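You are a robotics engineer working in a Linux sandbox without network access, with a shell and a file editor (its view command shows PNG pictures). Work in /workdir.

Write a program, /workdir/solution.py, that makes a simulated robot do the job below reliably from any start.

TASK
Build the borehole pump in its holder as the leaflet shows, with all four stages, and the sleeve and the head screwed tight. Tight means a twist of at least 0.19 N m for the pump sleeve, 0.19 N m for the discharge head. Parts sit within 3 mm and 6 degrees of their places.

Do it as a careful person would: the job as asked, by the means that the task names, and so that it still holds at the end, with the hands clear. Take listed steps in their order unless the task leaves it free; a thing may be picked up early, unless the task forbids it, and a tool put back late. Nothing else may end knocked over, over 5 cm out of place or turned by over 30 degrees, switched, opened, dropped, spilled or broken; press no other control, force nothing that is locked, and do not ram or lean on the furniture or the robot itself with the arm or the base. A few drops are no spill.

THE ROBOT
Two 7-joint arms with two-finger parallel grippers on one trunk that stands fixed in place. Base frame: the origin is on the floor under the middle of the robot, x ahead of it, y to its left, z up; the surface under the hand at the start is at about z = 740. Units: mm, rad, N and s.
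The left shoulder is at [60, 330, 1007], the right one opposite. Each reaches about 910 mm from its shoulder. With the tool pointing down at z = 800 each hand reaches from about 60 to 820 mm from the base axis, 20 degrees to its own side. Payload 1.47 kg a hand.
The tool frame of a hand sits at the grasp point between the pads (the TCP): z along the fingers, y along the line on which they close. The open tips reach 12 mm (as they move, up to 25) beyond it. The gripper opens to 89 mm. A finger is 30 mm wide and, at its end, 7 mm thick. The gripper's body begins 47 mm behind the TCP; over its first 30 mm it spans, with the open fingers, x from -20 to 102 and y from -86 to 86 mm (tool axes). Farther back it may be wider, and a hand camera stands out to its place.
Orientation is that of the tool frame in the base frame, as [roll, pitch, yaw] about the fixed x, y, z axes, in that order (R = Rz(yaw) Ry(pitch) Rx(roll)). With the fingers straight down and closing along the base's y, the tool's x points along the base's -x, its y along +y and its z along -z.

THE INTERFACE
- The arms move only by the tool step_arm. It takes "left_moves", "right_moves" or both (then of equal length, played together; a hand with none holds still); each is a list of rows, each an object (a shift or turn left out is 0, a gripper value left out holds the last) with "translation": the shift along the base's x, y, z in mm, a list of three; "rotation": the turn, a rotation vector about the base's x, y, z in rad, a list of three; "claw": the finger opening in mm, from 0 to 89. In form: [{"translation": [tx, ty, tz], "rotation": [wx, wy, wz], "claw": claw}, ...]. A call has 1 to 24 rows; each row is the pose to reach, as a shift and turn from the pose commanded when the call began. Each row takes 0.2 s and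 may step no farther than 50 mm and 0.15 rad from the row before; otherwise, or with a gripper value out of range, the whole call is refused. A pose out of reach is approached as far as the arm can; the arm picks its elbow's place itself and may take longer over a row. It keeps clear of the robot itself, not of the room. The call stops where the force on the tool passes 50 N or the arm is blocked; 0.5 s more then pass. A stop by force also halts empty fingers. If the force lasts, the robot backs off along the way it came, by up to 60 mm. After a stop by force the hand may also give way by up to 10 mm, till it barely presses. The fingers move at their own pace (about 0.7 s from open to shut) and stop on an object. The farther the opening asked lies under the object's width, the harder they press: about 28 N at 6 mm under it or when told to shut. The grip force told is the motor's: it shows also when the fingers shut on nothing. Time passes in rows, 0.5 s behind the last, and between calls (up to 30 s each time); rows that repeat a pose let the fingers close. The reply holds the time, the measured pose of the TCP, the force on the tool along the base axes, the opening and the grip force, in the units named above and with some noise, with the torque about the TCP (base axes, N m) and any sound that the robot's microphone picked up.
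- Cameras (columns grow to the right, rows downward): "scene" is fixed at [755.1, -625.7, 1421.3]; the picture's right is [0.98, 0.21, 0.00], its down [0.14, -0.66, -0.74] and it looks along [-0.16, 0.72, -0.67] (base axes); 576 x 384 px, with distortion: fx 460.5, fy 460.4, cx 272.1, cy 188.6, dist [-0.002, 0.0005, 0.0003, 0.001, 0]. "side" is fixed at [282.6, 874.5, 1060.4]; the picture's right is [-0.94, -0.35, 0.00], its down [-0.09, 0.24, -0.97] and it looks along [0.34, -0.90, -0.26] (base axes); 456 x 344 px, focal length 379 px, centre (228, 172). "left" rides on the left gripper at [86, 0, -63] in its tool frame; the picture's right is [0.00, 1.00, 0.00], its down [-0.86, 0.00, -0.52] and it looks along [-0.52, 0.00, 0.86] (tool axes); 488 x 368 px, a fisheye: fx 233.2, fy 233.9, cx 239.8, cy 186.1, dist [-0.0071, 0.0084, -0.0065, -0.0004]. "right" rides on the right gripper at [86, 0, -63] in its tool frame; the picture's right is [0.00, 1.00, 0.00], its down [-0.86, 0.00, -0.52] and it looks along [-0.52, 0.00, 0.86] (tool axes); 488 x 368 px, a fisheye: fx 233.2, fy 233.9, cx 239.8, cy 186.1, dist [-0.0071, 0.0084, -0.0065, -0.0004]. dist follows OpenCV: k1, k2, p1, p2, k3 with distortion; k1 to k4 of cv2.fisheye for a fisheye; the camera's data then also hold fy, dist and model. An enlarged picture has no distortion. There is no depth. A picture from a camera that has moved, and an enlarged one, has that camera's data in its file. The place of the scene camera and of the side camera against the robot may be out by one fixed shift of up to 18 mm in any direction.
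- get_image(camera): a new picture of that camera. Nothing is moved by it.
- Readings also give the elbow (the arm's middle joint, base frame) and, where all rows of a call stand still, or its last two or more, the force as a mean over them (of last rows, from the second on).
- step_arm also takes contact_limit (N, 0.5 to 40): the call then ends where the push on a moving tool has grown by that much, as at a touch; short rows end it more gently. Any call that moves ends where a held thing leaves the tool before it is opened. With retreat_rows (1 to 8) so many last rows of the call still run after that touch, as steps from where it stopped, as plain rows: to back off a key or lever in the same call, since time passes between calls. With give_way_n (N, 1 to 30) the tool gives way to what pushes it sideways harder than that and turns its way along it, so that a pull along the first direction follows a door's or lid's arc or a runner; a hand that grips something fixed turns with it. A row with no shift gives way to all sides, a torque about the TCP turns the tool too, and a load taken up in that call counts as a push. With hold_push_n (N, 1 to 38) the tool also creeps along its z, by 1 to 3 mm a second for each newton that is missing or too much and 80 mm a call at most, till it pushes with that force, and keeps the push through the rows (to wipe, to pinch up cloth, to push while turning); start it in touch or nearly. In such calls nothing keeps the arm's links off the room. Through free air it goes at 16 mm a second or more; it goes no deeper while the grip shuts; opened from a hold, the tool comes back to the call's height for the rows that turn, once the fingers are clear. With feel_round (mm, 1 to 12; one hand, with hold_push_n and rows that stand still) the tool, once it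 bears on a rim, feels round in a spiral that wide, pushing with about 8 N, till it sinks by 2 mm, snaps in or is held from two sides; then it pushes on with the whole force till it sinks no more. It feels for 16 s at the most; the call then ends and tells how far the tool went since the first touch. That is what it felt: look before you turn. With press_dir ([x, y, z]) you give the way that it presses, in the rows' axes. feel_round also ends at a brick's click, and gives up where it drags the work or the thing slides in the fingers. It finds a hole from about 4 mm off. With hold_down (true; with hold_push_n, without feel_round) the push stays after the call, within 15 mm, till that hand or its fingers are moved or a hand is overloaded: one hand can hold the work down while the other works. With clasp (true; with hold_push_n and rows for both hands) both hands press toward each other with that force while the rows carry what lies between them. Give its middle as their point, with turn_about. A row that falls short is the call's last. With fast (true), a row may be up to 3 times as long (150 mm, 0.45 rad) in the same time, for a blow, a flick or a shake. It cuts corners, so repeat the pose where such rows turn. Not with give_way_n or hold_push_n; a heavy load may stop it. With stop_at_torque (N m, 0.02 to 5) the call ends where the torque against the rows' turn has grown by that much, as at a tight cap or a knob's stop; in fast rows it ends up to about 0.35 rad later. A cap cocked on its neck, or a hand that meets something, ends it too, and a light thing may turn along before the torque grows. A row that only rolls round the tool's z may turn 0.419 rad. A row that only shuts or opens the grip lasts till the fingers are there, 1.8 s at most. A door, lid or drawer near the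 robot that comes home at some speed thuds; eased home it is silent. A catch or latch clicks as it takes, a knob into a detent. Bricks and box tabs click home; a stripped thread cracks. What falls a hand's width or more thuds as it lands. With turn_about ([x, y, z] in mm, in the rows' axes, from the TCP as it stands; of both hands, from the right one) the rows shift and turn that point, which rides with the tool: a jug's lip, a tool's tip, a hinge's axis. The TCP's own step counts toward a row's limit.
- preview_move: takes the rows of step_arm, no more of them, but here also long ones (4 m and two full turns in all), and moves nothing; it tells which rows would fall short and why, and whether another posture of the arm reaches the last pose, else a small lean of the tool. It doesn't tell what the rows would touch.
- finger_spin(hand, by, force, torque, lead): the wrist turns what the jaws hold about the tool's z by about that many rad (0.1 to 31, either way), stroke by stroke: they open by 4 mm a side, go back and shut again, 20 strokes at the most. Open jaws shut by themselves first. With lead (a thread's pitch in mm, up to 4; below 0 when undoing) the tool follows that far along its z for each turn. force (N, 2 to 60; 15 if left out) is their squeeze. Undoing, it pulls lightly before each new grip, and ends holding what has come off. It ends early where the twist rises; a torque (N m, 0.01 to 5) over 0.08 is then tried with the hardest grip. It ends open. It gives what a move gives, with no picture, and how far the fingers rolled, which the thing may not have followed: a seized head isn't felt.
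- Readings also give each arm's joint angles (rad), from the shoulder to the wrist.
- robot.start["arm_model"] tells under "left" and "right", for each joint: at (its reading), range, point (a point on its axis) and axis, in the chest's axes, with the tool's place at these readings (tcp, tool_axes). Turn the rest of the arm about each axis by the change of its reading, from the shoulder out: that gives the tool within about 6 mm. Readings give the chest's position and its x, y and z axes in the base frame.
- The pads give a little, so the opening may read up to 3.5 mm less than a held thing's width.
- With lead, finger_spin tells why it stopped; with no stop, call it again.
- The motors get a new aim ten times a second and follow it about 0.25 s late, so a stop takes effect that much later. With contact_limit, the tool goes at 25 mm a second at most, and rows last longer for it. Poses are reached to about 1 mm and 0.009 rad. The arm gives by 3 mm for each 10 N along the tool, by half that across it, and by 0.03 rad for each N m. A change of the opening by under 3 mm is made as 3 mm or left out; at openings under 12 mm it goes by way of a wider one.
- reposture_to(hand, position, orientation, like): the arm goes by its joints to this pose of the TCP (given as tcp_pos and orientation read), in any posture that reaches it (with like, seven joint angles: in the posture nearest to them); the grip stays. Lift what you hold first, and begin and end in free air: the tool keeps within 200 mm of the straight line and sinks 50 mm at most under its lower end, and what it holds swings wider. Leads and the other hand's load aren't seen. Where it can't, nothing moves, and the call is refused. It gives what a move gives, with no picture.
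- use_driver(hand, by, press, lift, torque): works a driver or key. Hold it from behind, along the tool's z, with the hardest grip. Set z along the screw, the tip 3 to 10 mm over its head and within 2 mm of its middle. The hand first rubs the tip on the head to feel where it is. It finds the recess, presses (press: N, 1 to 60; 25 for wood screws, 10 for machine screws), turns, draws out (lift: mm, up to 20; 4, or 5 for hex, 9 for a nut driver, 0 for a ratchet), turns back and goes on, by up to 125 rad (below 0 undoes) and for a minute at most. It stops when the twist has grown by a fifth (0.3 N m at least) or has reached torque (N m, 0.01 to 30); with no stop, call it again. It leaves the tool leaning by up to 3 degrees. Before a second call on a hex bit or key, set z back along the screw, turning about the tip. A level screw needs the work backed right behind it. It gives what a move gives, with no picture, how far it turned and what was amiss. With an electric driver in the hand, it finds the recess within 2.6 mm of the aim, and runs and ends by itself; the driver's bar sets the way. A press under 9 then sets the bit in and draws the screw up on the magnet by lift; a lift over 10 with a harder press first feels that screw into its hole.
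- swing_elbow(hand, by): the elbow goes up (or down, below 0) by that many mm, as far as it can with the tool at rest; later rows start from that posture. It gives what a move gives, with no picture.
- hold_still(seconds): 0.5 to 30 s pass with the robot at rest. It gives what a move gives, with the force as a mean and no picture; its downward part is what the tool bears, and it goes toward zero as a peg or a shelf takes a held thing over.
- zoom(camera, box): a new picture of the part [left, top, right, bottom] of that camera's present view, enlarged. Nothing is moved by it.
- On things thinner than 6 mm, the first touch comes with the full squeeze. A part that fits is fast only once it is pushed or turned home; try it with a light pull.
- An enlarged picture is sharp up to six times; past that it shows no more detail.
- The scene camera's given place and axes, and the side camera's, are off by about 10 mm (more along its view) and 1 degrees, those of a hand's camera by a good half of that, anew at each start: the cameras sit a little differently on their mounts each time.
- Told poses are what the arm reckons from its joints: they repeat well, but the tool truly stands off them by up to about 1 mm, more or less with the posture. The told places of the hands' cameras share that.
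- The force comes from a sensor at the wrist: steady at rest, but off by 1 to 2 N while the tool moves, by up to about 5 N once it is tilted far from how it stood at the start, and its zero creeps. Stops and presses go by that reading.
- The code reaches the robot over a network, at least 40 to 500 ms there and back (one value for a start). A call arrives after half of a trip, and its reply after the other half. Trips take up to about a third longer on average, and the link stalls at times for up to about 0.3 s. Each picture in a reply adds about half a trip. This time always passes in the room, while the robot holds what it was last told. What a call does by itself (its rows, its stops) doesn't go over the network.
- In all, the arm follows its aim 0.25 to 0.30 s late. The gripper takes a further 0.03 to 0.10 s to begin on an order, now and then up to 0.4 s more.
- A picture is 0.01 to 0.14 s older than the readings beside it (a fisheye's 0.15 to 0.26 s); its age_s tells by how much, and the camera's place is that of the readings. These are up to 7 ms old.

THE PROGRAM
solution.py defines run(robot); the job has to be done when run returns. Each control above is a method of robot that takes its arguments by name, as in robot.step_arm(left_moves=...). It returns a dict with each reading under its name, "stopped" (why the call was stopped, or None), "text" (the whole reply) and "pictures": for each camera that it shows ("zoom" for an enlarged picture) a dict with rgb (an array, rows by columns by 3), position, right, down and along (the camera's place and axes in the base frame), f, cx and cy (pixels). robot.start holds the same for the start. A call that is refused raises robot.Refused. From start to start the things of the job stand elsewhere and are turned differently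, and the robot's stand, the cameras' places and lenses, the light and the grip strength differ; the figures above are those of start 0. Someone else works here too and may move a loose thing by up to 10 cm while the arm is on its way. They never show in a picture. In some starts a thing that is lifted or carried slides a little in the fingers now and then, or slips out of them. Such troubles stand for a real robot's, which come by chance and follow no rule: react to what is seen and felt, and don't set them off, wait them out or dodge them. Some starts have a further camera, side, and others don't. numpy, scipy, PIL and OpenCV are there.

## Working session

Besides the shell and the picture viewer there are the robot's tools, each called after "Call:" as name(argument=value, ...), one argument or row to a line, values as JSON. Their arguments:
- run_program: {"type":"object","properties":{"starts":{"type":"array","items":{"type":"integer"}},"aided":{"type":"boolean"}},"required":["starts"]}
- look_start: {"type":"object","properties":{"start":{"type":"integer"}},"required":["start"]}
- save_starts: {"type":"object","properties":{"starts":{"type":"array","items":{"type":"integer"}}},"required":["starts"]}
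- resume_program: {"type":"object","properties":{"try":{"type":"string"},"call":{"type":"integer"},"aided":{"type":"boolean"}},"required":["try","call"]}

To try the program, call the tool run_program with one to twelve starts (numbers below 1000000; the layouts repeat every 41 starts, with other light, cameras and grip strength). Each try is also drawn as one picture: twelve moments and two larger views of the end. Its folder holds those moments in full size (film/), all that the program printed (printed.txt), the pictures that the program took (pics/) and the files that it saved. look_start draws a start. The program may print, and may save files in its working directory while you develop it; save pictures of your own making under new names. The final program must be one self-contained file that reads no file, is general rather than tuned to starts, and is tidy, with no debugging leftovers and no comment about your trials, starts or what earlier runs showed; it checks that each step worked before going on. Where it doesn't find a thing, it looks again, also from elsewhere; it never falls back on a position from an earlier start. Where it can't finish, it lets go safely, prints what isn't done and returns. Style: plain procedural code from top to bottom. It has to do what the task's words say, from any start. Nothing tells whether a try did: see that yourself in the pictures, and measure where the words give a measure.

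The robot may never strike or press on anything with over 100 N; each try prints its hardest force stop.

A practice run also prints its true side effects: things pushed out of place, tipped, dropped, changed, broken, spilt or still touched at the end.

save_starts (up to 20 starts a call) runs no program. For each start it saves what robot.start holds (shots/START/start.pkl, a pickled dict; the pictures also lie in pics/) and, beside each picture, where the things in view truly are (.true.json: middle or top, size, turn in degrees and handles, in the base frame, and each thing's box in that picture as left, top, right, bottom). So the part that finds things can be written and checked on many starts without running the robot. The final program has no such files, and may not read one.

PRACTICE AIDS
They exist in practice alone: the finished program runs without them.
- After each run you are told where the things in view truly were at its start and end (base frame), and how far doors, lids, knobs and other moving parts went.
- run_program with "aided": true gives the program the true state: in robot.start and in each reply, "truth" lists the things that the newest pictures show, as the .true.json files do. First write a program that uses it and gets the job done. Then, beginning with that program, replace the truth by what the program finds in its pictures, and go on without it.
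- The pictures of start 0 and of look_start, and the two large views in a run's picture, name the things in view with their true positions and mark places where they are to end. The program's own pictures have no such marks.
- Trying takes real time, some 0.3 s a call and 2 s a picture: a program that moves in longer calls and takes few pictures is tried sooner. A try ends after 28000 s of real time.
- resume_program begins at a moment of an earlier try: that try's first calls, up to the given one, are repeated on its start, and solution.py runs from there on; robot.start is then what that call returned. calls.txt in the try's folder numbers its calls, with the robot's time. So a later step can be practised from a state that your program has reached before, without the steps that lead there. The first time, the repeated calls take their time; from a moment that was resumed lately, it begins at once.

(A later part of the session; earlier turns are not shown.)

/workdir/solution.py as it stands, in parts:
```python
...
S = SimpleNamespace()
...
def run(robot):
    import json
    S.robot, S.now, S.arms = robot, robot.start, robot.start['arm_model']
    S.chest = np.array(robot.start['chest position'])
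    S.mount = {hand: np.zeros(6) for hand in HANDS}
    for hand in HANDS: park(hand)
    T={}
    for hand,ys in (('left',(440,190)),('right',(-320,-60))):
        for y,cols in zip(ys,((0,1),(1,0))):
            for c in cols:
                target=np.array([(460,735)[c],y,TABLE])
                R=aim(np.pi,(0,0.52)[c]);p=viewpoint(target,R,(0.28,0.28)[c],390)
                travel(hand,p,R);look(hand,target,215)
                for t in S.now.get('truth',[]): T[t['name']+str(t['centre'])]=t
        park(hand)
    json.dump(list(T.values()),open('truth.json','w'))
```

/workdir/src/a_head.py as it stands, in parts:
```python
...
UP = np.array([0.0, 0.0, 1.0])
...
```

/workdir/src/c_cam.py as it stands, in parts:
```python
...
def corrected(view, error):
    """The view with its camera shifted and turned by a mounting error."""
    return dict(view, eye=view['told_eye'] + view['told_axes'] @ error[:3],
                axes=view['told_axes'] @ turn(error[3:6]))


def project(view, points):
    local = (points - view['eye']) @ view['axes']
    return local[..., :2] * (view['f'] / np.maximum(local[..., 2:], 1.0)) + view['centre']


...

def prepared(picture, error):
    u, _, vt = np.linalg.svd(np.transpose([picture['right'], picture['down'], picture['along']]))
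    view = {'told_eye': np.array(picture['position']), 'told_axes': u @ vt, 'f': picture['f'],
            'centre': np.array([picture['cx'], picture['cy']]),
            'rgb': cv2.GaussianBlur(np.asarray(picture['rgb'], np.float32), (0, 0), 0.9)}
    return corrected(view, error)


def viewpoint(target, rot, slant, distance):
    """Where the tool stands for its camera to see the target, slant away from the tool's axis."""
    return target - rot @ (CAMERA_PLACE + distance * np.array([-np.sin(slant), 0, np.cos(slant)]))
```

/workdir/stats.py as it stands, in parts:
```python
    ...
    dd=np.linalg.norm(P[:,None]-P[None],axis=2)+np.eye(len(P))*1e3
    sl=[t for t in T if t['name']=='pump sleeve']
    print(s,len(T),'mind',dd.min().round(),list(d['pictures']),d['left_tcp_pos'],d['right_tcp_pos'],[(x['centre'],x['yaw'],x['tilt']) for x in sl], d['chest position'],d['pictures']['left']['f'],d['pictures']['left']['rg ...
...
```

View /workdir/tmp/a.png

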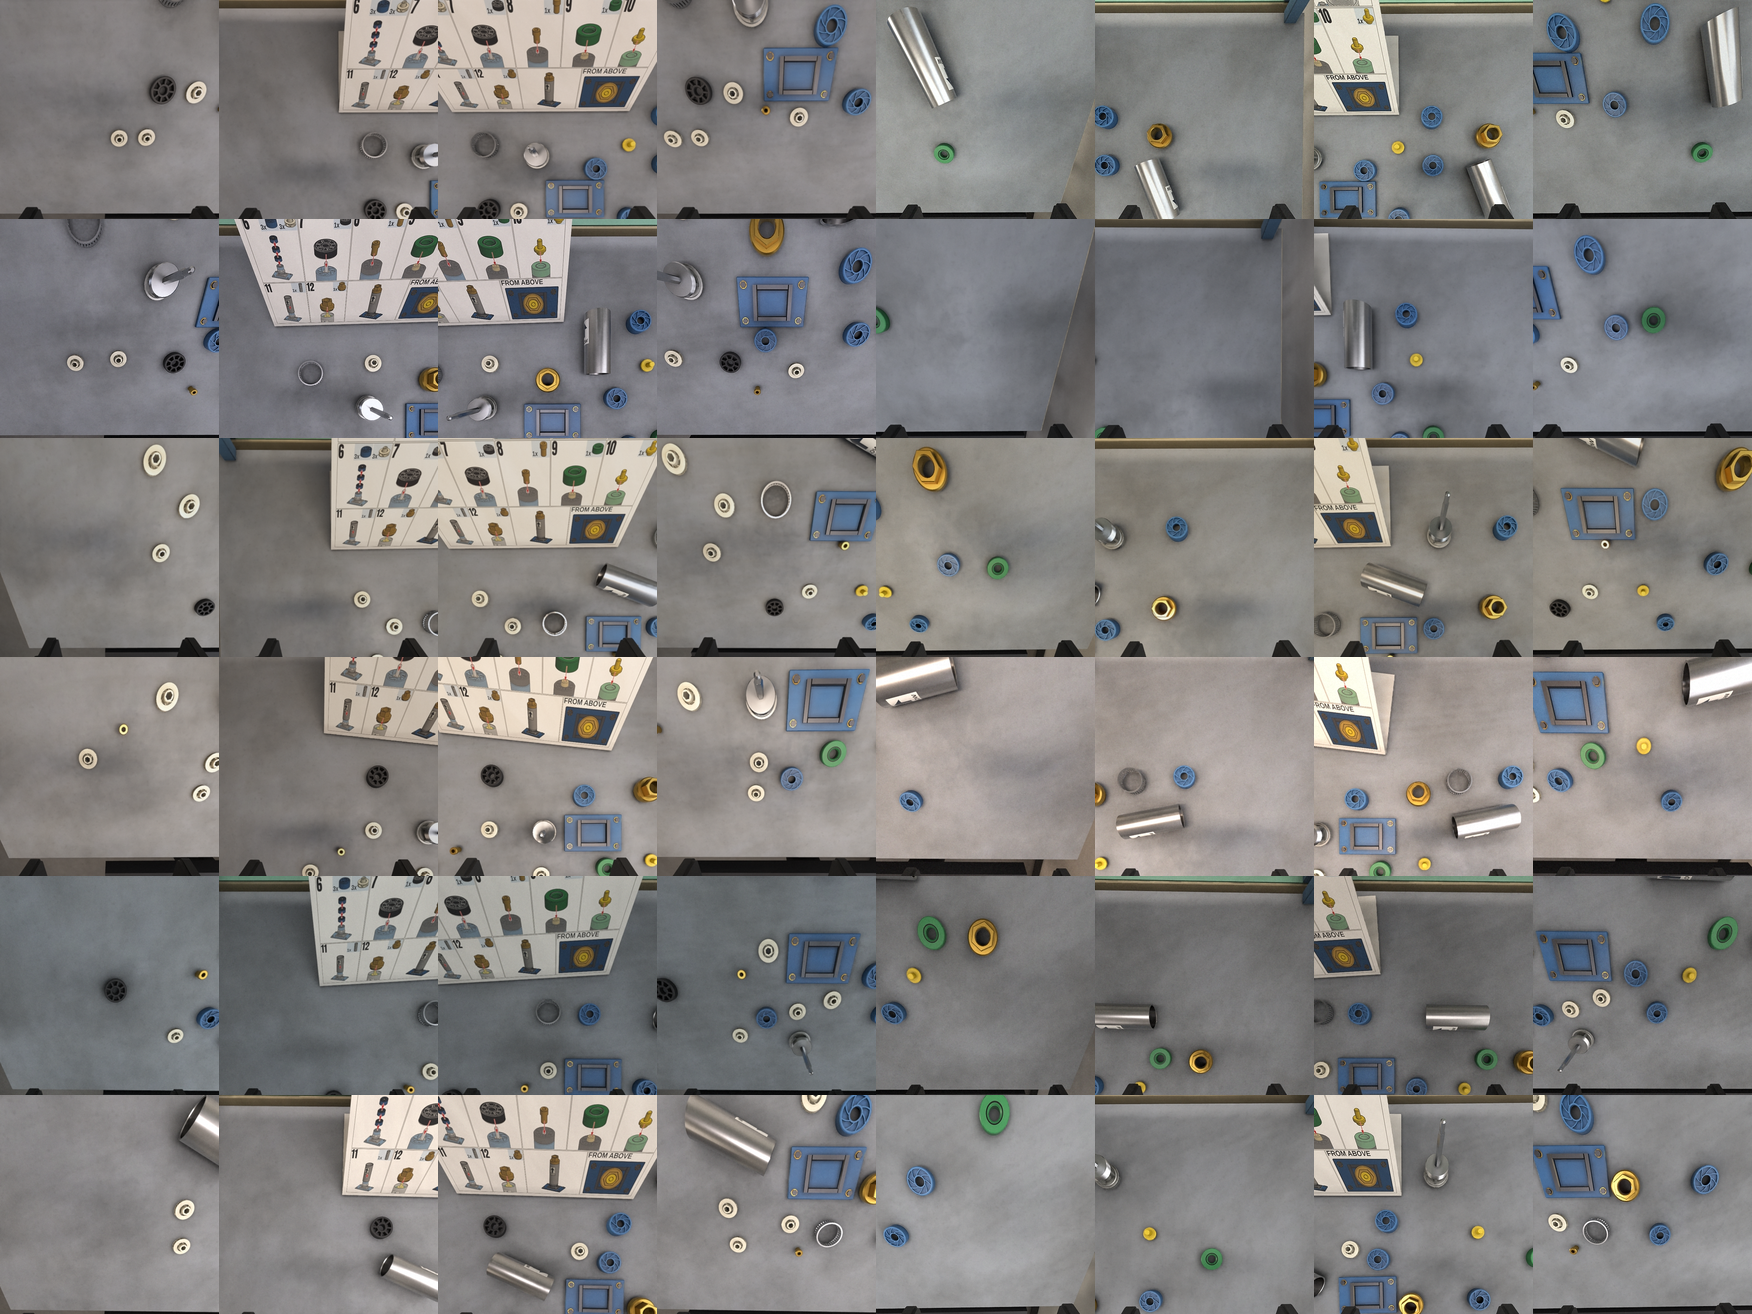

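```bash
cd /workdir && python3 - <<'EOF'
s=open('src/c_cam.py').read()
old=s[s.index("def prepared("):s.index("def viewpoint(")]
new='''def prepared(picture, error):
    """A view: the camera, the smoothed picture and its field of edges (angles doubled)."""
    rgb = cv2.GaussianBlur(np.asarray(picture['rgb'], np.float32), (0, 0), 0.9)
    level = np.log(rgb + 25)
    slope = (cv2.Sobel(level, -1, 1, 0) + 1j * cv2.Sobel(level, -1, 0, 1)) / 8
    edges = (slope ** 2).sum(2) / ((np.abs(slope) ** 2).sum(2) + 0.03 ** 2)
    u, _, vt = np.linalg.svd(np.transpose([picture['right'], picture['down'], picture['along']]))
    return corrected({'told_eye': np.array(picture['position']), 'told_axes': u @ vt,
                      'f': picture['f'], 'centre': np.array([picture['cx'], picture['cy']]),
                      'rgb': rgb, 'edges': edges}, error)


'''
open('src/c_cam.py','w').write(s.replace(old,new))
EOF
cat > src/d_shape.py <<'EOF'
# Sections of the parts: (radius, height) corners, counter-clockwise. A third entry marks a corner
# that shows as an edge from every side.
SECTION = {
    'body': [(0, 0), (29, 0), (29, 10, 1), (25.5, 10), (25.5, 13), (15, 13), (15, 32), (25.3, 32),
             (25.3, 44.5), (23.8, 46, 1), (5.4, 46), (5.4, 123), (4, 126), (4, 144), (2, 146), (0, 146)],
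    'screen': [(26, 0), (29, 0), (29, 24, 1), (26, 24, 1)],
    'impeller': [(5.6, 0), (20, 0), (19.8, 9, 1), (11.5, 9, 1), (11.5, 2), (8.5, 2), (8.5, 18.2),
                 (7.7, 19), (5.6, 19, 1)],
    'diffuser': [(9, 0), (24.3, 0), (25.3, 1), (25.3, 19), (24.3, 20), (23, 20), (23, 14), (11, 14),
                 (11, 20), (9, 20, 1)],
    'spider': [(7.2, 0), (24.3, 0), (25.3, 1), (25.3, 15), (24.3, 16), (21, 16), (21, 4), (11.5, 4),
               (11.5, 16), (8.5, 16), (7.2, 14.7)],
    'bush': [(4.3, 0), (6, 0), (7, 1), (7, 16), (9, 16), (9, 23), (8, 24, 1), (4.3, 24, 1)],
    'seat': [(9.5, 0), (24.3, 0), (25.3, 1), (25.3, 17), (24.3, 18), (14.7, 18, 1), (12.7, 18, 1),
             (9.5, 14.8)],
    'poppet': [(0, 0), (9, 0), (9, 4), (15, 9), (15, 11.5), (13, 13), (6, 13), (6, 27), (5, 28, 1), (0, 28)],
    'sleeve': [(26, 0), (29, 0), (29, 136, 1), (26, 136, 1)],
    'head': [(12.5, 0), (24.6, 0), (25.6, 1), (25.6, 8), (29, 8), (29, 22), (27, 24, 1), (21, 24),
             (21, 44), (14.5, 44, 1), (12.5, 42)],
}
EOF
cat > src/e_see.py <<'EOF'
# ---------------------------------------------------------------- outlines

def corners(kind):
    return np.array([corner[:2] for corner in SECTION[kind]], float)


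def outline(kind, eye, spacing=3.0):
    """Points and tangents of the edges that a part shows to an eye, in the part's own axes."""
    section = corners(kind)
    sides = np.roll(section, -1, 0) - section
    normals = sides[:, ::-1] * [1, -1]
    far, toward = np.hypot(*eye[:2]), np.arctan2(eye[1], eye[0])
    rows = []
    for i, (r, z) in enumerate(section):
        angles = np.linspace(-np.pi, np.pi, int(2 * np.pi * r / spacing), endpoint=False)
        facing = [n[0] * (far * np.cos(angles) - r) + n[1] * (eye[2] - z) > 0
                  for n in (normals[i - 1], normals[i])]
        convex = normals[i - 1] @ sides[i] < 0
        shown = facing[0] | facing[1] if len(SECTION[kind][i]) > 2 else (facing[0] != facing[1]) & convex
        rows += [(r, z, a, 0, 0, 1) for a in angles[shown]]
        if normals[i, 0] > 0:
            grazing = (r - normals[i, 1] / normals[i, 0] * (eye[2] - z)) / max(far, 1e-6)
            length = np.linalg.norm(sides[i])
            count = int(length * far / np.linalg.norm(eye) / spacing + 0.5) * (abs(grazing) < 1)
            rows += [(*(section[i] + sides[i] * (k + 0.5) / count), sign * np.arccos(grazing),
                      *(sides[i] / length), 0) for k in range(count) for sign in (1, -1)]
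    r, z, angle, outward, upward, round_ = np.transpose(rows)
    cos, sin = np.cos(angle + toward), np.sin(angle + toward)
    points = np.stack([r * cos, r * sin, z], 1)
    tangents = np.stack([outward * cos - round_ * sin, outward * sin + round_ * cos, upward], 1)
    solid = cv2.fillPoly(np.zeros((640, 160), np.uint8), [np.int32(section * 4)], 1)
    solid = cv2.erode(solid, np.ones((3, 3), np.uint8))
    rays = (eye - points) / np.linalg.norm(eye - points, axis=1, keepdims=True)
    probes = points[:, None] + rays[:, None] * np.geomspace(1.5, 140, 60)[:, None]
    hidden = sample(solid, np.stack([np.hypot(probes[..., 0], probes[..., 1]), probes[..., 2]], -1) * 4)
    return points[~hidden.any(1)], tangents[~hidden.any(1)]


def sample(image, pixels):
    """Nearest pixel values, zero outside the image."""
    u, v = np.rint(pixels[..., 0]).astype(int), np.rint(pixels[..., 1]).astype(int)
    inside = (u >= 0) & (u < image.shape[1]) & (v >= 0) & (v < image.shape[0])
    values = image[v * inside, u * inside]
    values[~inside] = 0
    return values


def edge_match(view, points, tangents):
    """How well the picture's edges follow these points (last but one axis): 0 to 1."""
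    pixels = project(view, points)
    along = (project(view, points + 0.2 * tangents) - pixels) @ [1, 1j]
    doubled = along ** 2 / (np.abs(along) ** 2 + 1e-9)
    return -(sample(view['edges'], pixels) * doubled.conj()).real.mean(-1)


def edge_pixels(view, points, tangents, reach):
    """The picture's nearest strong edge across each point: pixels, normals and weights."""
    pixels = project(view, points)
    along = project(view, points + 0.2 * tangents) - pixels
    along /= np.linalg.norm(along, axis=1, keepdims=True) + 1e-9
    across = along[:, ::-1] * [1, -1]
    scale = view['f'] / np.median((points - view['eye']) @ view['axes'][:, 2])
    reach = max(reach * scale, 1.0)
    steps = np.arange(-np.ceil(2 * reach) - 1, np.ceil(2 * reach) + 1.1, 0.5)
    strips = [np.float32(pixels[:, None] + steps[:, None] * across[:, None] + side * along[:, None])
              for side in (-1.5, 0, 1.5)]
    colour = np.mean([cv2.remap(view['rgb'], strip, None, cv2.INTER_LINEAR,
                                borderMode=cv2.BORDER_REPLICATE) for strip in strips], 0)
    slope = np.linalg.norm(colour[:, 2:] - colour[:, :-2], axis=2)
    before, at, after = slope[:, :-2], slope[:, 1:-1], slope[:, 2:]
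    rank = np.sqrt(at) * (at >= before) * (at >= after) * np.exp(-0.5 * (steps[2:-2] / reach) ** 2)
    best = (np.arange(len(points)), rank.argmax(1))
    bend = np.minimum(before[best] - 2 * at[best] + after[best], -1e-6)
    offset = steps[2:-2][best[1]] + np.clip(0.25 * (before[best] - after[best]) / bend, -0.5, 0.5)
    inside = sample(np.ones(view['rgb'].shape[:2]), pixels)
    weight = np.minimum(at[best] / (0.06 * colour.mean((1, 2)) + 1), 1) * inside * (rank.max(1) > 0)
    return pixels + offset[:, None] * across, across, weight / scale


def refine(sights, start, steps, reaches=(1.5, 0.8, 0.5)):
    """Fits numbers to edges. sights(numbers) gives a (view, points, tangents) for each picture."""
    numbers, steps = np.array(start, float), np.array(steps, float)
    for reach in reaches:
        found = [edge_pixels(*sight, reach) for sight in sights(numbers)]

        def misses(change):
            return np.concatenate(
                [((project(view, points) - pixels) * across).sum(1) * weight
                 for (view, points, _), (pixels, across, weight) in zip(sights(numbers + change * steps), found)]
                + [0.05 * change])
        numbers = numbers + steps * least_squares(misses, np.zeros(len(steps)), loss='cauchy',
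                                                  f_scale=reach / 2).x
    return numbers


EOF
cat > dev.py <<'EOF'
import json,glob,pickle,sys,numpy as np,cv2
from PIL import Image
np.set_printoptions(precision=2,suppress=True,linewidth=170)
import os
exec(''.join(open(f).read() for f in sorted(glob.glob('/workdir/src/[a-l]_*.py'))))
NAMES={'inlet body':'body','inlet screen':'screen','stage impeller':'impeller','stage diffuser':'diffuser','bearing spider':'spider','flanged shaft bush':'bush','valve seat':'seat','valve poppet':'poppet','pump sleeve':'sleeve','discharge head':'head'}
def truth(s):
    T={}
    for f in glob.glob(f'/workdir/shots/{s%41}/pics/*.true.json'):
        for t in json.load(open(f))['things']:
            if t['name'] in NAMES: T[(t['name'],tuple(t['centre']))]=dict(t,kind=NAMES[t['name']])
    return list(T.values())
def load(f,err=np.zeros(6)):
    p=json.load(open(f.replace('.png','.json')));p['rgb']=np.array(Image.open(f).convert('RGB'))
    v=prepared(p,err);v['raw']=p['rgb'];v['file']=f;return v
def draw(v,P,col=(255,0,0),k=1,im=None):
    if im is None: im=cv2.resize(v['raw'],None,fx=k,fy=k,interpolation=cv2.INTER_CUBIC)
    for u in (project(v,P)+0.5)*k-0.5: cv2.circle(im,(int(u[0]*16),int(u[1]*16)),16,col,-1,cv2.LINE_AA,4)
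    return im
def sheet(ims,cols,out='/workdir/tmp/a.png'):
    h=max(i.shape[0] for i in ims);w=max(i.shape[1] for i in ims);M=np.zeros((h*((len(ims)+cols-1)//cols),w*cols,3),np.uint8)
    for k,i in enumerate(ims): M[k//cols*h:k//cols*h+i.shape[0],k%cols*w:k%cols*w+i.shape[1]]=i
    Image.fromarray(M).save(out)
def setup(s=0):
    d=pickle.load(open(f'/workdir/shots/{s}/start.pkl','rb'));S.arms=d['arm_model'];S.chest=np.array(d['chest position']);S.now=d
EOF
cat > t1.py <<'EOF'
from dev import *
cal=np.load('tmp/cal0.npy')
T=truth(0)
for f in sorted(glob.glob('runs/009_start0/pics/*zoom.png')):
    v=load(f);c=v['eye']+v['axes']@np.append((244-v['centre'])/v['f'],1)*200
    d=v['axes']@np.append((244-v['centre'])/v['f'],1);p=v['eye']+d*(752-v['eye'][2])/d[2]
    t=min(T,key=lambda t:np.hypot(*(p[:2]-t['centre'][:2])))
    print(f[-12:-9],t['kind'],round(np.hypot(*(p[:2]-t['centre'][:2]))),v['eye'].round(),end=' | ')
EOF
python3 t1.py; sed -n '/^def run/,$p' runs/009_start0/solution.py
```

```text
005 spider 127 [454.  85. 952.] | 008 spider 126 [ 505.   85. 1044.] | 010 spider 130 [394.  85. 934.] | 013 spider 132 [565. -26. 952.] | 015 spider 127 [676.  85. 952.] | 018 spider 129 [ 624.   84. 1044.] | 020 spider 123 [566. 196. 952.] | 023 screen 129 [567. 242. 919.] | 027 impeller 3 [406. 169. 943.] | 030 impeller 1 [307. 168. 869.] | 034 impeller 1 [458. 318. 869.] | 038 spider 4 [498. 211. 945.] | 040 spider 2 [397. 210. 869.] | 044 spider 2 [549. 359. 869.] | 048 diffuser 4 [387.  -4. 944.] | 051 diffuser 3 [288.  -4. 868.] | 055 diffuser 2 [439. 144. 868.] | 059 screen 4 [517. -79. 939.] | 061 screen 6 [425. -56. 871.] | 065 screen 7 [576.  93. 870.] | 069 bush 2 [678. -90. 912.] | 071 bush 2 [495. -38. 870.] | 076 bush 2 [647. 110. 871.] | 081 body 7 [ 596.  212.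 1000.] | 082 body 111 [ 595.  212. 1000.] | 085 body 73 [478. 148. 837.] | 086 diffuser 515 [478. 148. 837.] | 092 spider 127 [456.  85. 952.] | 094 spider 126 [ 506.   85. 1044.] | 096 spider 121 [566. 197. 951.] | 099 spider 121 [624. 122. 969.] | 101 spider 131 [567. -24. 952.] | 105 poppet 1 [ 421. -244.  948.] | 108 poppet 4 [ 305. -245.  884.] | 112 poppet 7 [ 229. -244.  821.] | 115 head 2 [ 539. -286.  956.] | 119 head 19 [ 424. -286.  892.] | 122 head 42 [ 347. -286.  828.] | 126 seat 4 [ 638. -132.  943.] | 129 seat 0 [ 522. -134.  879.] | 132 seat 10 [ 445. -134.  815.] | def run(robot):
    init(robot)
    r=robot.preview_move(left_moves=[{'translation':[400,0,-100]},{'rotation':[0,0,-1.5]}]);print(r)
    r=robot.preview_move(left_moves=[{'translation':[100,0,-100]},{'rotation':[0,0,3.5]},{'rotation':[0,0,5.0]}]);print({k:v for k,v in r.items() if k!='truth'})
    goto('right',[350,-350,1020],DOWN)
    H=np.array([565,85,750.])
    for yaw,el,d in [(0,.5,230),(0,.2,300),(0,.75,250),(1.57,.5,230),(3.14,.5,230),(3.14,.2,300),(4.7,.5,230),(4.7,.75,230)]:
        move('left',*view_pose(H,yaw,el,d));show('left');print(S.r['left_joint angles'],S.r['left_elbow'])
        zoom_at('left',H,85)
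    for P,rad in [((456,169,750),30),((547,211,750),35),((437,-4,750),35),((574,-56,752),40),((645,-38,752),25)]:
        P=np.array(P,float)
        for yaw,el,d in [(0,.25,200),(0,.9,190),(4.7,.9,190)]:
            move('left',*view_pose(P,yaw,el,d));show('left')
            zoom_at('left',P,rad)
    move('left',[450,250,950],DOWN)
    move('left',*view_pose([701,270,780],0.5,0.5,250));zoom_at('left',[701,270,770],45);zoom_at('left',[701,270,870],30)
    move('left',[520,200,950],ori(0.5))
    move('left',*view_pose([701,270,780],0.5,1.35,260,-0.6));show('left');zoom_at('left',[701,270,770],45);zoom_at('left',[701,270,870],30)
    move('left',[520,200,950],ori(0.5))
    move('left',[400,400,1000],ori(0.5))
    for yaw,el,d in [(0,.5,230),(0,.2,300),(-1.57,.5,230),(-2.6,.3,230),(-4.7,.5,230)]:
        move('right',*view_pose(H,yaw,el,d));show('right');print(S.r['right_joint angles'],S.r['right_elbow'])
        zoom_at('right',H,85)
    for P,rad in [((470,-245,754),25),((588,-287,762),42),((686,-134,749),35)]:
        P=np.array(P,float)
        for yaw,el,d,t in [(0,.25,200,0),(0,.9,210,0),(0,1.3,250,-0.5)]:
            move('right',*view_pose(P,yaw,el,d,t));show('right')
            zoom_at('right',P,rad)
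            move('right',pose('right')[0]+[0,0,60],DOWN)
```

```bash
cd /workdir && cat > t1.py <<'EOF'
from dev import *
cal=np.load('tmp/cal0.npy')
T=truth(0);ims=[]
for kind,ns,xy in [('impeller',(27,30,34),(456,169)),('spider',(38,40,44),(547,211)),('diffuser',(48,51,55),(437,-4)),('screen',(59,61,65),(574,-56)),('bush',(69,71,76),(645,-38)),('body',(81,85),(701,270)),('poppet',(105,108,112),(470,-245)),('head',(115,119,122),(588,-287)),('seat',(126,129,132),(686,-134))]:
    for k,n in enumerate(ns):
        v=load(f'runs/009_start0/pics/{n:03d}_zoom.png',cal[int(n>90)][:6])
        p=np.array([*xy,740.])+[0,1.5*(n>90),0];P,Tn=outline(kind,v['eye']-p)
        x=refine(lambda x:[(v,P+[*x,740],Tn)],p[:2],[1,1])
        print(kind,n,x-p[:2],len(P),round(edge_match(v,P+[*x,740],Tn),2))
        if k<2: ims.append(cv2.resize(draw(v,P+[*x,740]),None,fx=.75,fy=.75,interpolation=cv2.INTER_AREA))
sheet(ims,5)
EOF
python3 t1.py
```

```text
impeller 27 [0.68 0.9 ] 110 0.73
impeller 30 [0.73 0.99] 105 0.76
impeller 34 [0.38 0.3 ] 105 0.82
spider 38 [0.14 1.1 ] 98 0.83
spider 40 [0.1  1.09] 105 0.79
spider 44 [0.07 0.87] 103 0.82
diffuser 48 [0.66 0.72] 111 0.47
diffuser 51 [1.12 0.77] 114 0.64
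diffuser 55 [0.87 1.01] 114 0.56
screen 59 [0.85 0.33] 172 0.65
screen 61 [1.41 0.49] 174 0.66
screen 65 [ 0.93 -0.45] 174 0.83
bush 69 [0.73 0.23] 53 0.79
bush 71 [1.53 0.66] 55 0.83
bush 76 [ 1.4  -0.05] 55 0.87
body 81 [0.63 0.88] 196 0.6
body 85 [2.09 1.49] 250 0.45
poppet 105 [ 1.49 -0.66] 50 0.8
poppet 108 [ 0.87 -0.21] 57 0.55
poppet 112 [-0.05 -0.52] 51 0.63
head 115 [ 1.56 -0.79] 183 0.64
head 119 [-0.13  0.05] 175 0.35
head 122 [ 2.54 -0.73] 173 0.36
seat 126 [ 1.64 -0.26] 127 0.83
seat 129 [3.05 0.07] 122 0.8
seat 132 [5.19 0.43] 118 0.72
```

View /workdir/tmp/a.png

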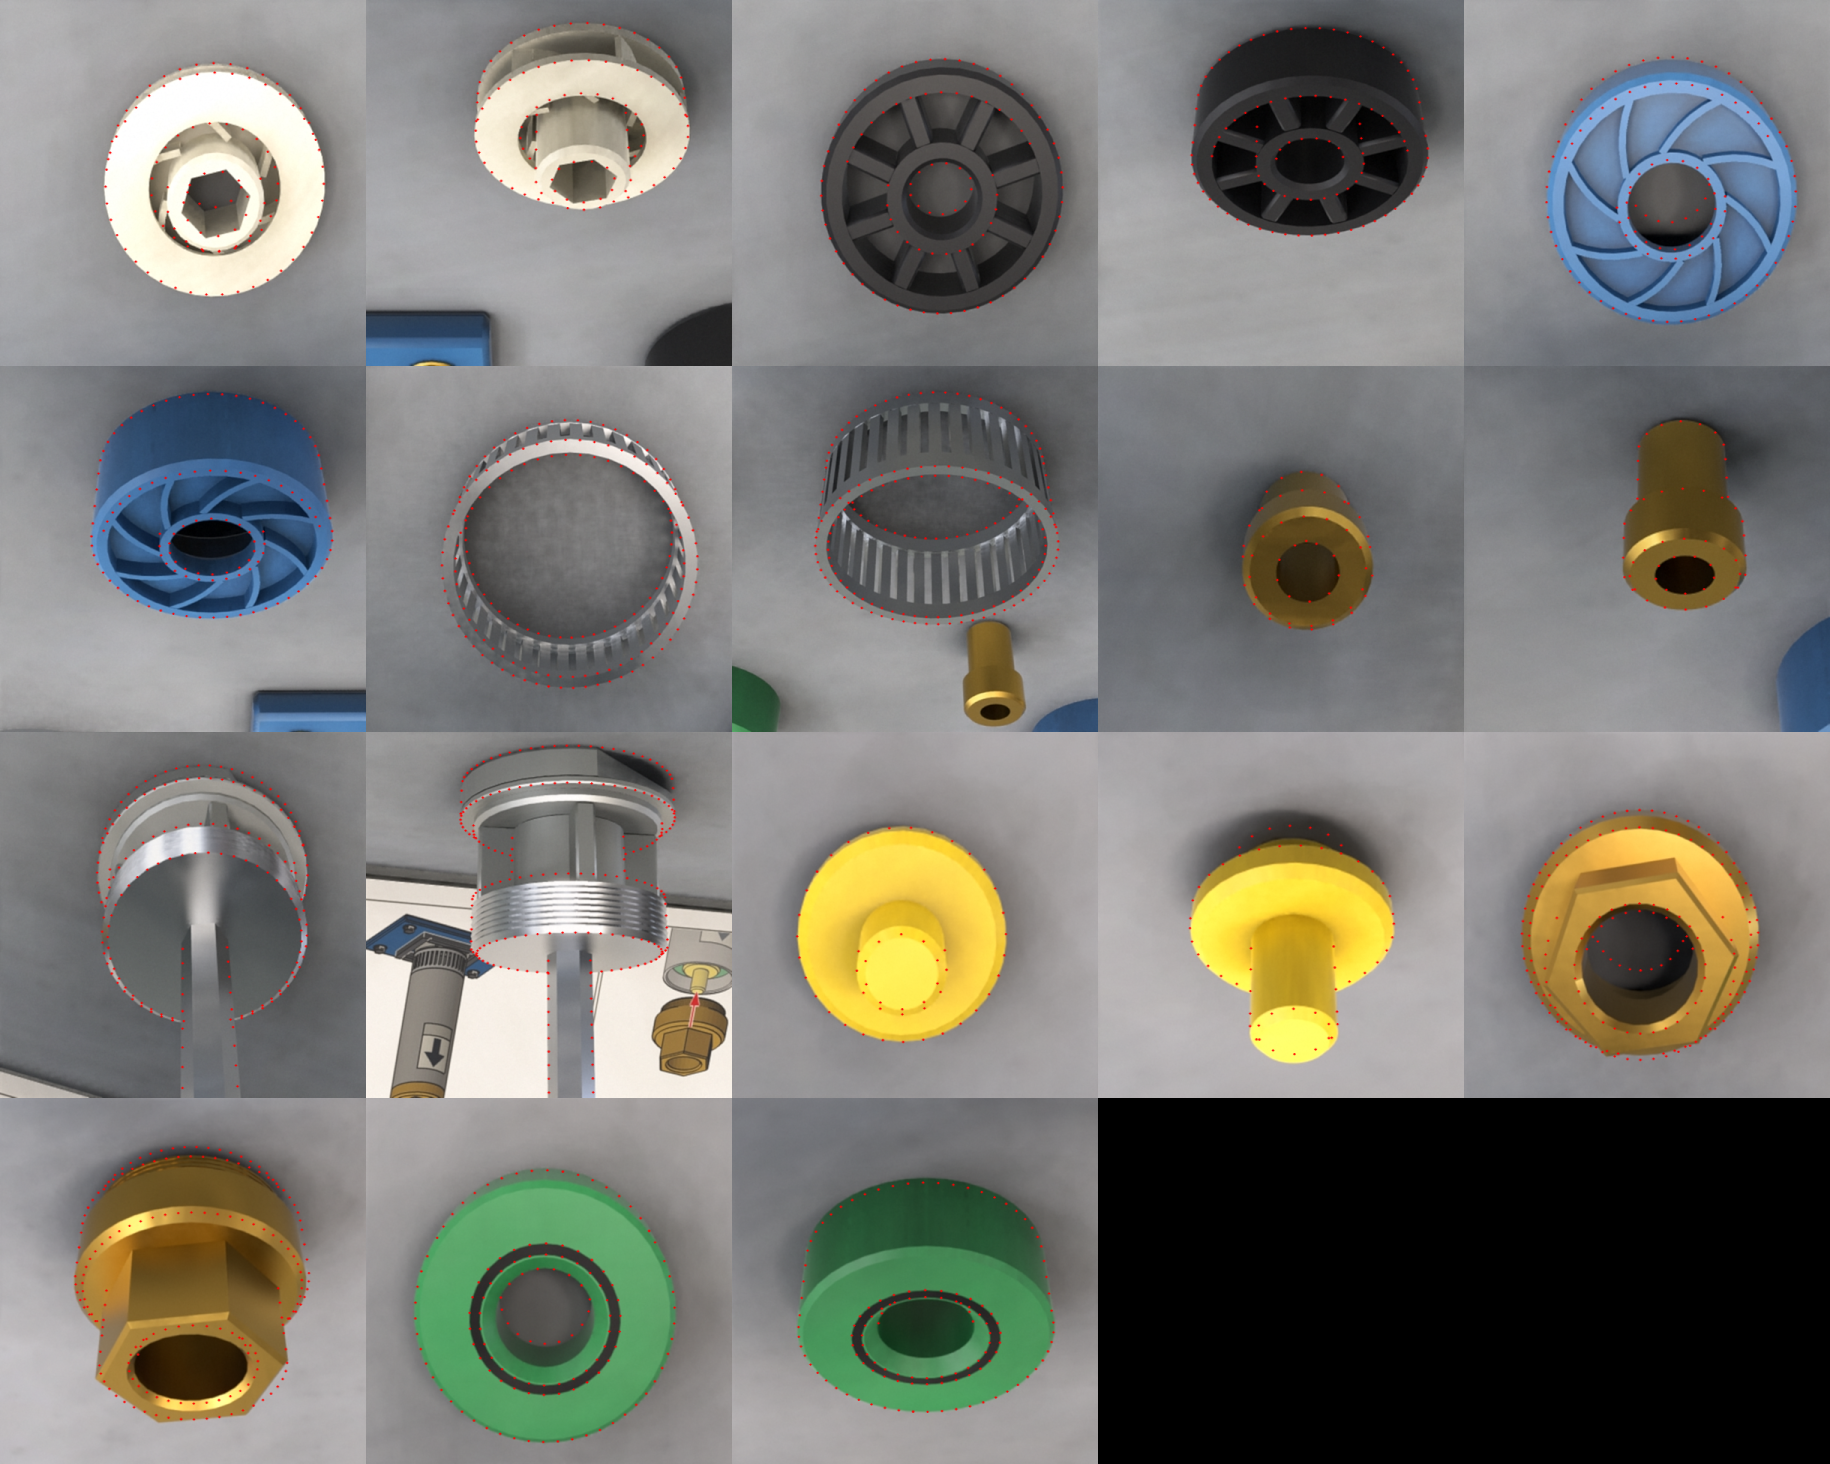

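```bash
cd /workdir && cat > t1.py <<'EOF'
from dev import *
cal=np.load('tmp/cal0.npy')
ims=[]
def side(v,p,R=36,H=50,k=10):
    d=v['eye']-p;d[2]=0;d/=np.linalg.norm(d);t=np.cross(UP,d)
    X,Z=np.meshgrid(np.arange(-R,R,1/k),np.arange(H,-14,-1/k))
    uv=project(v,p+X[...,None]*t+Z[...,None]*UP).astype(np.float32)
    return cv2.remap(v['raw'],uv,None,cv2.INTER_CUBIC)
for kind,ns,xy,z in [('poppet',(108,112),(471.2,-243.9),738.9),('head',(119,122),(589,-286),738.9),('seat',(129,132),(687.3,-132.5),738.9)]:
    for n in ns:
        v=load(f'runs/009_start0/pics/{n:03d}_zoom.png',cal[int(n>90)][:6])
        p=np.array([*xy,z]);P,Tn=outline(kind,v['eye']-p,1.5)
        im=draw(v,P+p,k=1.25)
        ims.append(im[::-1,::-1])
sheet(ims,3)
EOF
python3 t1.py
```

```text
(no output)
```

View /workdir/tmp/a.png

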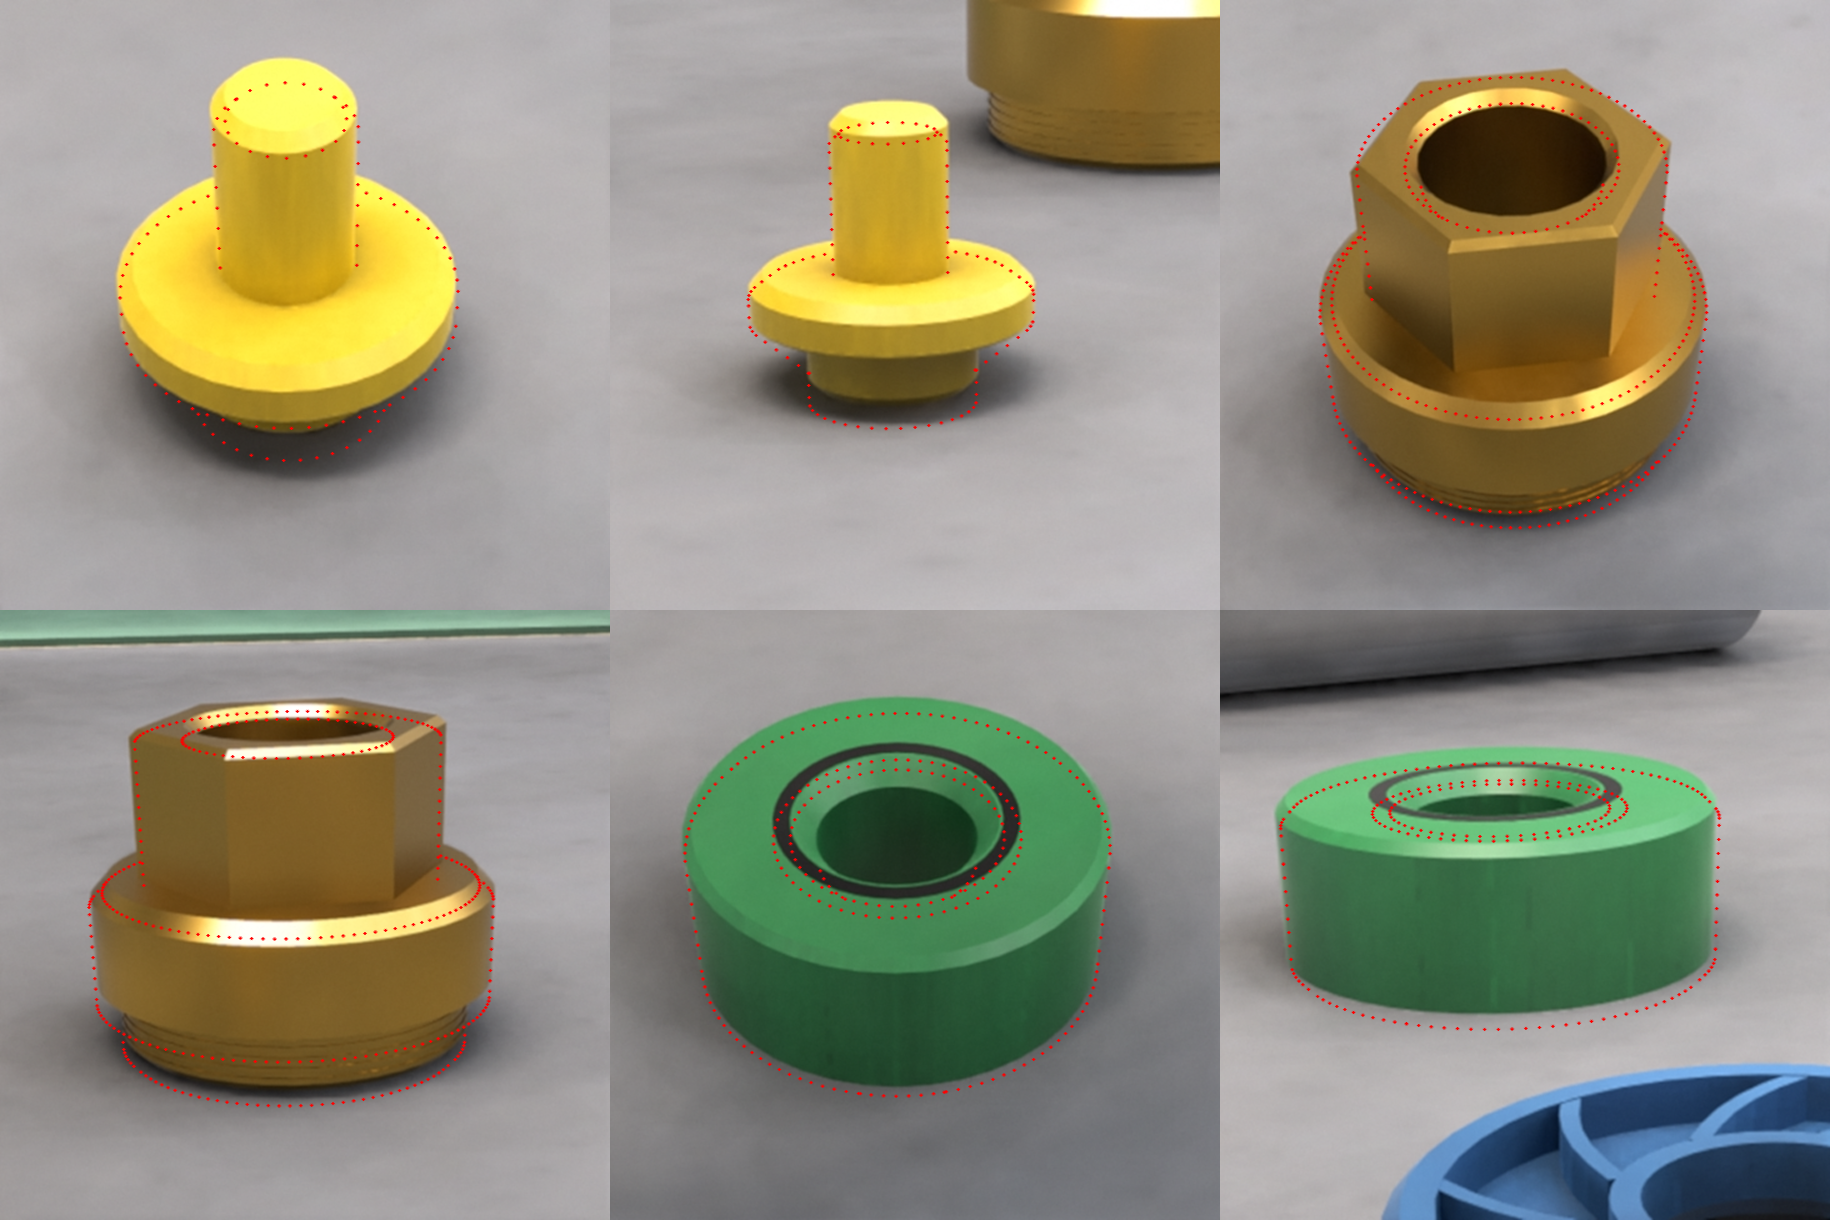

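```bash
cd /workdir && cat > t1.py <<'EOF'
from dev import *
cal=np.load('tmp/cal0.npy');ims=[]
for kind,ns,xy in [('impeller',(27,30,34),(456,169)),('spider',(38,40,44),(547,211)),('diffuser',(48,51,55),(437,-4)),('screen',(59,61,65),(574,-56)),('bush',(69,71,76),(645,-38)),('body',(81,82,85),(701,270)),('poppet',(105,108,112),(470.5,-244)),('head',(115,119,122),(588.5,-286)),('seat',(126,129,132),(686.5,-132.5))]:
    V=[load(f'runs/009_start0/pics/{n:03d}_zoom.png',cal[int(n>90)][:6]) for n in ns]
    p=np.array([*xy,740.7]);O=[outline(kind,v['eye']-p,1.5) for v in V]
    p=refine(lambda x:[(v,P+x,T) for v,(P,T) in zip(V,O)],p,[1,1,1])
    C=corners(kind);I=[np.linalg.norm(np.stack([np.hypot(P[:,0],P[:,1]),P[:,2]],1)[:,None]-C,axis=2).argmin(1) for P,T in O]
    def sights(x):
        d=x[3:].reshape(-1,2);out=[]
        for v,(P,T),i in zip(V,O,I):
            u=P*[1,1,0];u/=np.linalg.norm(u,axis=1,keepdims=True)
            out.append((v,P+x[:3]+u*d[i,:1]+UP*d[i,1:],T))
        return out
    x=refine(sights,[*p,*np.zeros(C.size)],[.3,.3,.02]+[.3]*C.size,(0.8,0.5,0.4))
    used=set(np.concatenate(I))
    print(kind,p,[round(edge_match(*s),2) for s in sights(x)]);print('   ',[(tuple(C[i].tolist()),(C[i]+x[3+2*i:5+2*i]).round(1).tolist()) for i in sorted(used)])
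    if kind in('poppet','head','diffuser','body'):
        for v,P,T in sights(x)[-2:]: ims.append(draw(v,P)[::-1,::-1])
sheet(ims,4)
EOF
python3 t1.py
```

```text
impeller [456.4  169.9  740.56] [np.float64(0.88), np.float64(0.83), np.float64(0.84)]
    [((5.6, 0.0), [5.9, 0.9]), ((20.0, 0.0), [19.8, -0.4]), ((19.8, 9.0), [19.9, 9.0]), ((11.5, 9.0), [11.8, 9.8]), ((8.5, 2.0), [8.4, 2.0]), ((8.5, 18.2), [8.5, 18.5]), ((7.7, 19.0), [14.3, 13.5]), ((5.6, 19.0), [5.5, 18.7])]
spider [547.08 212.07 740.06] [np.float64(0.89), np.float64(0.79), np.float64(0.81)]
    [((7.2, 0.0), [7.4, 1.5]), ((25.3, 1.0), [25.2, 0.7]), ((25.3, 15.0), [25.3, 14.8]), ((24.3, 16.0), [24.1, 16.1]), ((21.0, 16.0), [20.9, 16.1]), ((21.0, 4.0), [20.9, 4.0]), ((11.5, 4.0), [11.2, 4.0]), ((11.5, 16.0), [11.5, 16.1]), ((8.5, 16.0), [8.1, 15.8]), ((7.2, 14.7), [7.4, 15.0])]
diffuser [437.97  -3.19 740.38] [np.float64(0.84), np.float64(0.78), np.float64(0.87)]
    [((9.0, 0.0), [9.4, -1.1]), ((25.3, 1.0), [25.2, 0.0]), ((25.3, 19.0), [25.3, 19.0]), ((24.3, 20.0), [24.1, 20.2]), ((23.0, 20.0), [24.0, 20.0]), ((23.0, 14.0), [22.9, 14.0]), ((11.0, 14.0), [10.9, 14.0]), ((11.0, 20.0), [11.0, 20.2]), ((9.0, 20.0), [9.0, 20.2])]
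screen [574.78 -55.66 740.62] [np.float64(0.81), np.float64(0.71), np.float64(0.85)]
    [((26.0, 0.0), [26.2, 0.0]), ((29.0, 0.0), [28.6, -0.6]), ((29.0, 24.0), [28.9, 23.9]), ((26.0, 24.0), [26.3, 23.9])]
bush [646.2  -37.48 740.35] [np.float64(0.48), np.float64(0.79), np.float64(0.82)]
    [((4.3, 0.0), [4.4, 0.0]), ((6.0, 0.0), [5.9, -0.2]), ((7.0, 1.0), [7.0, 0.8]), ((7.0, 16.0), [7.0, 16.0]), ((9.0, 16.0), [8.9, 15.5]), ((9.0, 23.0), [8.7, 23.3]), ((8.0, 24.0), [8.1, 24.1]), ((4.3, 24.0), [4.3, 24.1])]
body [701.48 270.76 740.37] [np.float64(0.73), np.float64(0.06), np.float64(0.51)]
    [((29.0, 0.0), [28.4, -0.0]), ((29.0, 10.0), [28.9, 9.7]), ((25.5, 10.0), [25.1, 10.0]), ((25.5, 13.0), [25.2, 13.3]), ((15.0, 13.0), [14.8, 13.0]), ((15.0, 32.0), [14.7, 32.0]), ((25.3, 32.0), [25.0, 33.1]), ((25.3, 44.5), [25.3, 44.6]), ((23.8, 46.0), [23.8, 46.1]), ((5.4, 46.0), [5.8, 46.0]), ((5.4, 123.0), [5.8, 121.2]), ((4.0, 126.0), [4.3, 126.0]), ((4.0, 144.0), [3.7, 143.8]), ((2.0, 146.0), [1.8, 145.8])]
poppet [ 471.46 -244.01  739.87] [np.float64(0.81), np.float64(0.73), np.float64(0.75)]
    [((9.0, 0.0), [9.0, -0.8]), ((9.0, 4.0), [9.0, 4.0]), ((15.0, 9.0), [14.9, 8.4]), ((15.0, 11.5), [14.9, 11.9]), ((13.0, 13.0), [13.4, 13.2]), ((6.0, 13.0), [5.9, 13.0]), ((6.0, 27.0), [6.0, 28.0]), ((5.0, 28.0), [6.0, 28.0])]
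head [ 589.7  -286.2   740.85] [np.float64(0.7), np.float64(0.71), np.float64(0.8)]
    [((12.5, 0.0), [13.6, 0.6]), ((24.6, 0.0), [25.5, 1.3]), ((25.6, 1.0), [25.5, 1.6]), ((29.0, 8.0), [28.7, 8.4]), ((29.0, 22.0), [29.0, 21.4]), ((27.0, 24.0), [26.5, 24.1]), ((21.0, 24.0), [21.8, 24.0]), ((21.0, 44.0), [21.5, 42.9]), ((14.5, 44.0), [14.3, 44.1]), ((12.5, 42.0), [12.9, 42.6])]
seat [ 687.4  -132.55  740.9 ] [np.float64(0.9), np.float64(0.94), np.float64(0.74)]
    [((9.5, 0.0), [9.7, 1.4]), ((24.3, 0.0), [24.7, -0.2]), ((25.3, 1.0), [25.4, 0.5]), ((25.3, 17.0), [25.3, 17.0]), ((24.3, 18.0), [24.6, 17.9]), ((14.7, 18.0), [14.5, 18.2]), ((12.7, 18.0), [12.5, 18.3]), ((9.5, 14.8), [9.6, 15.5])]
```

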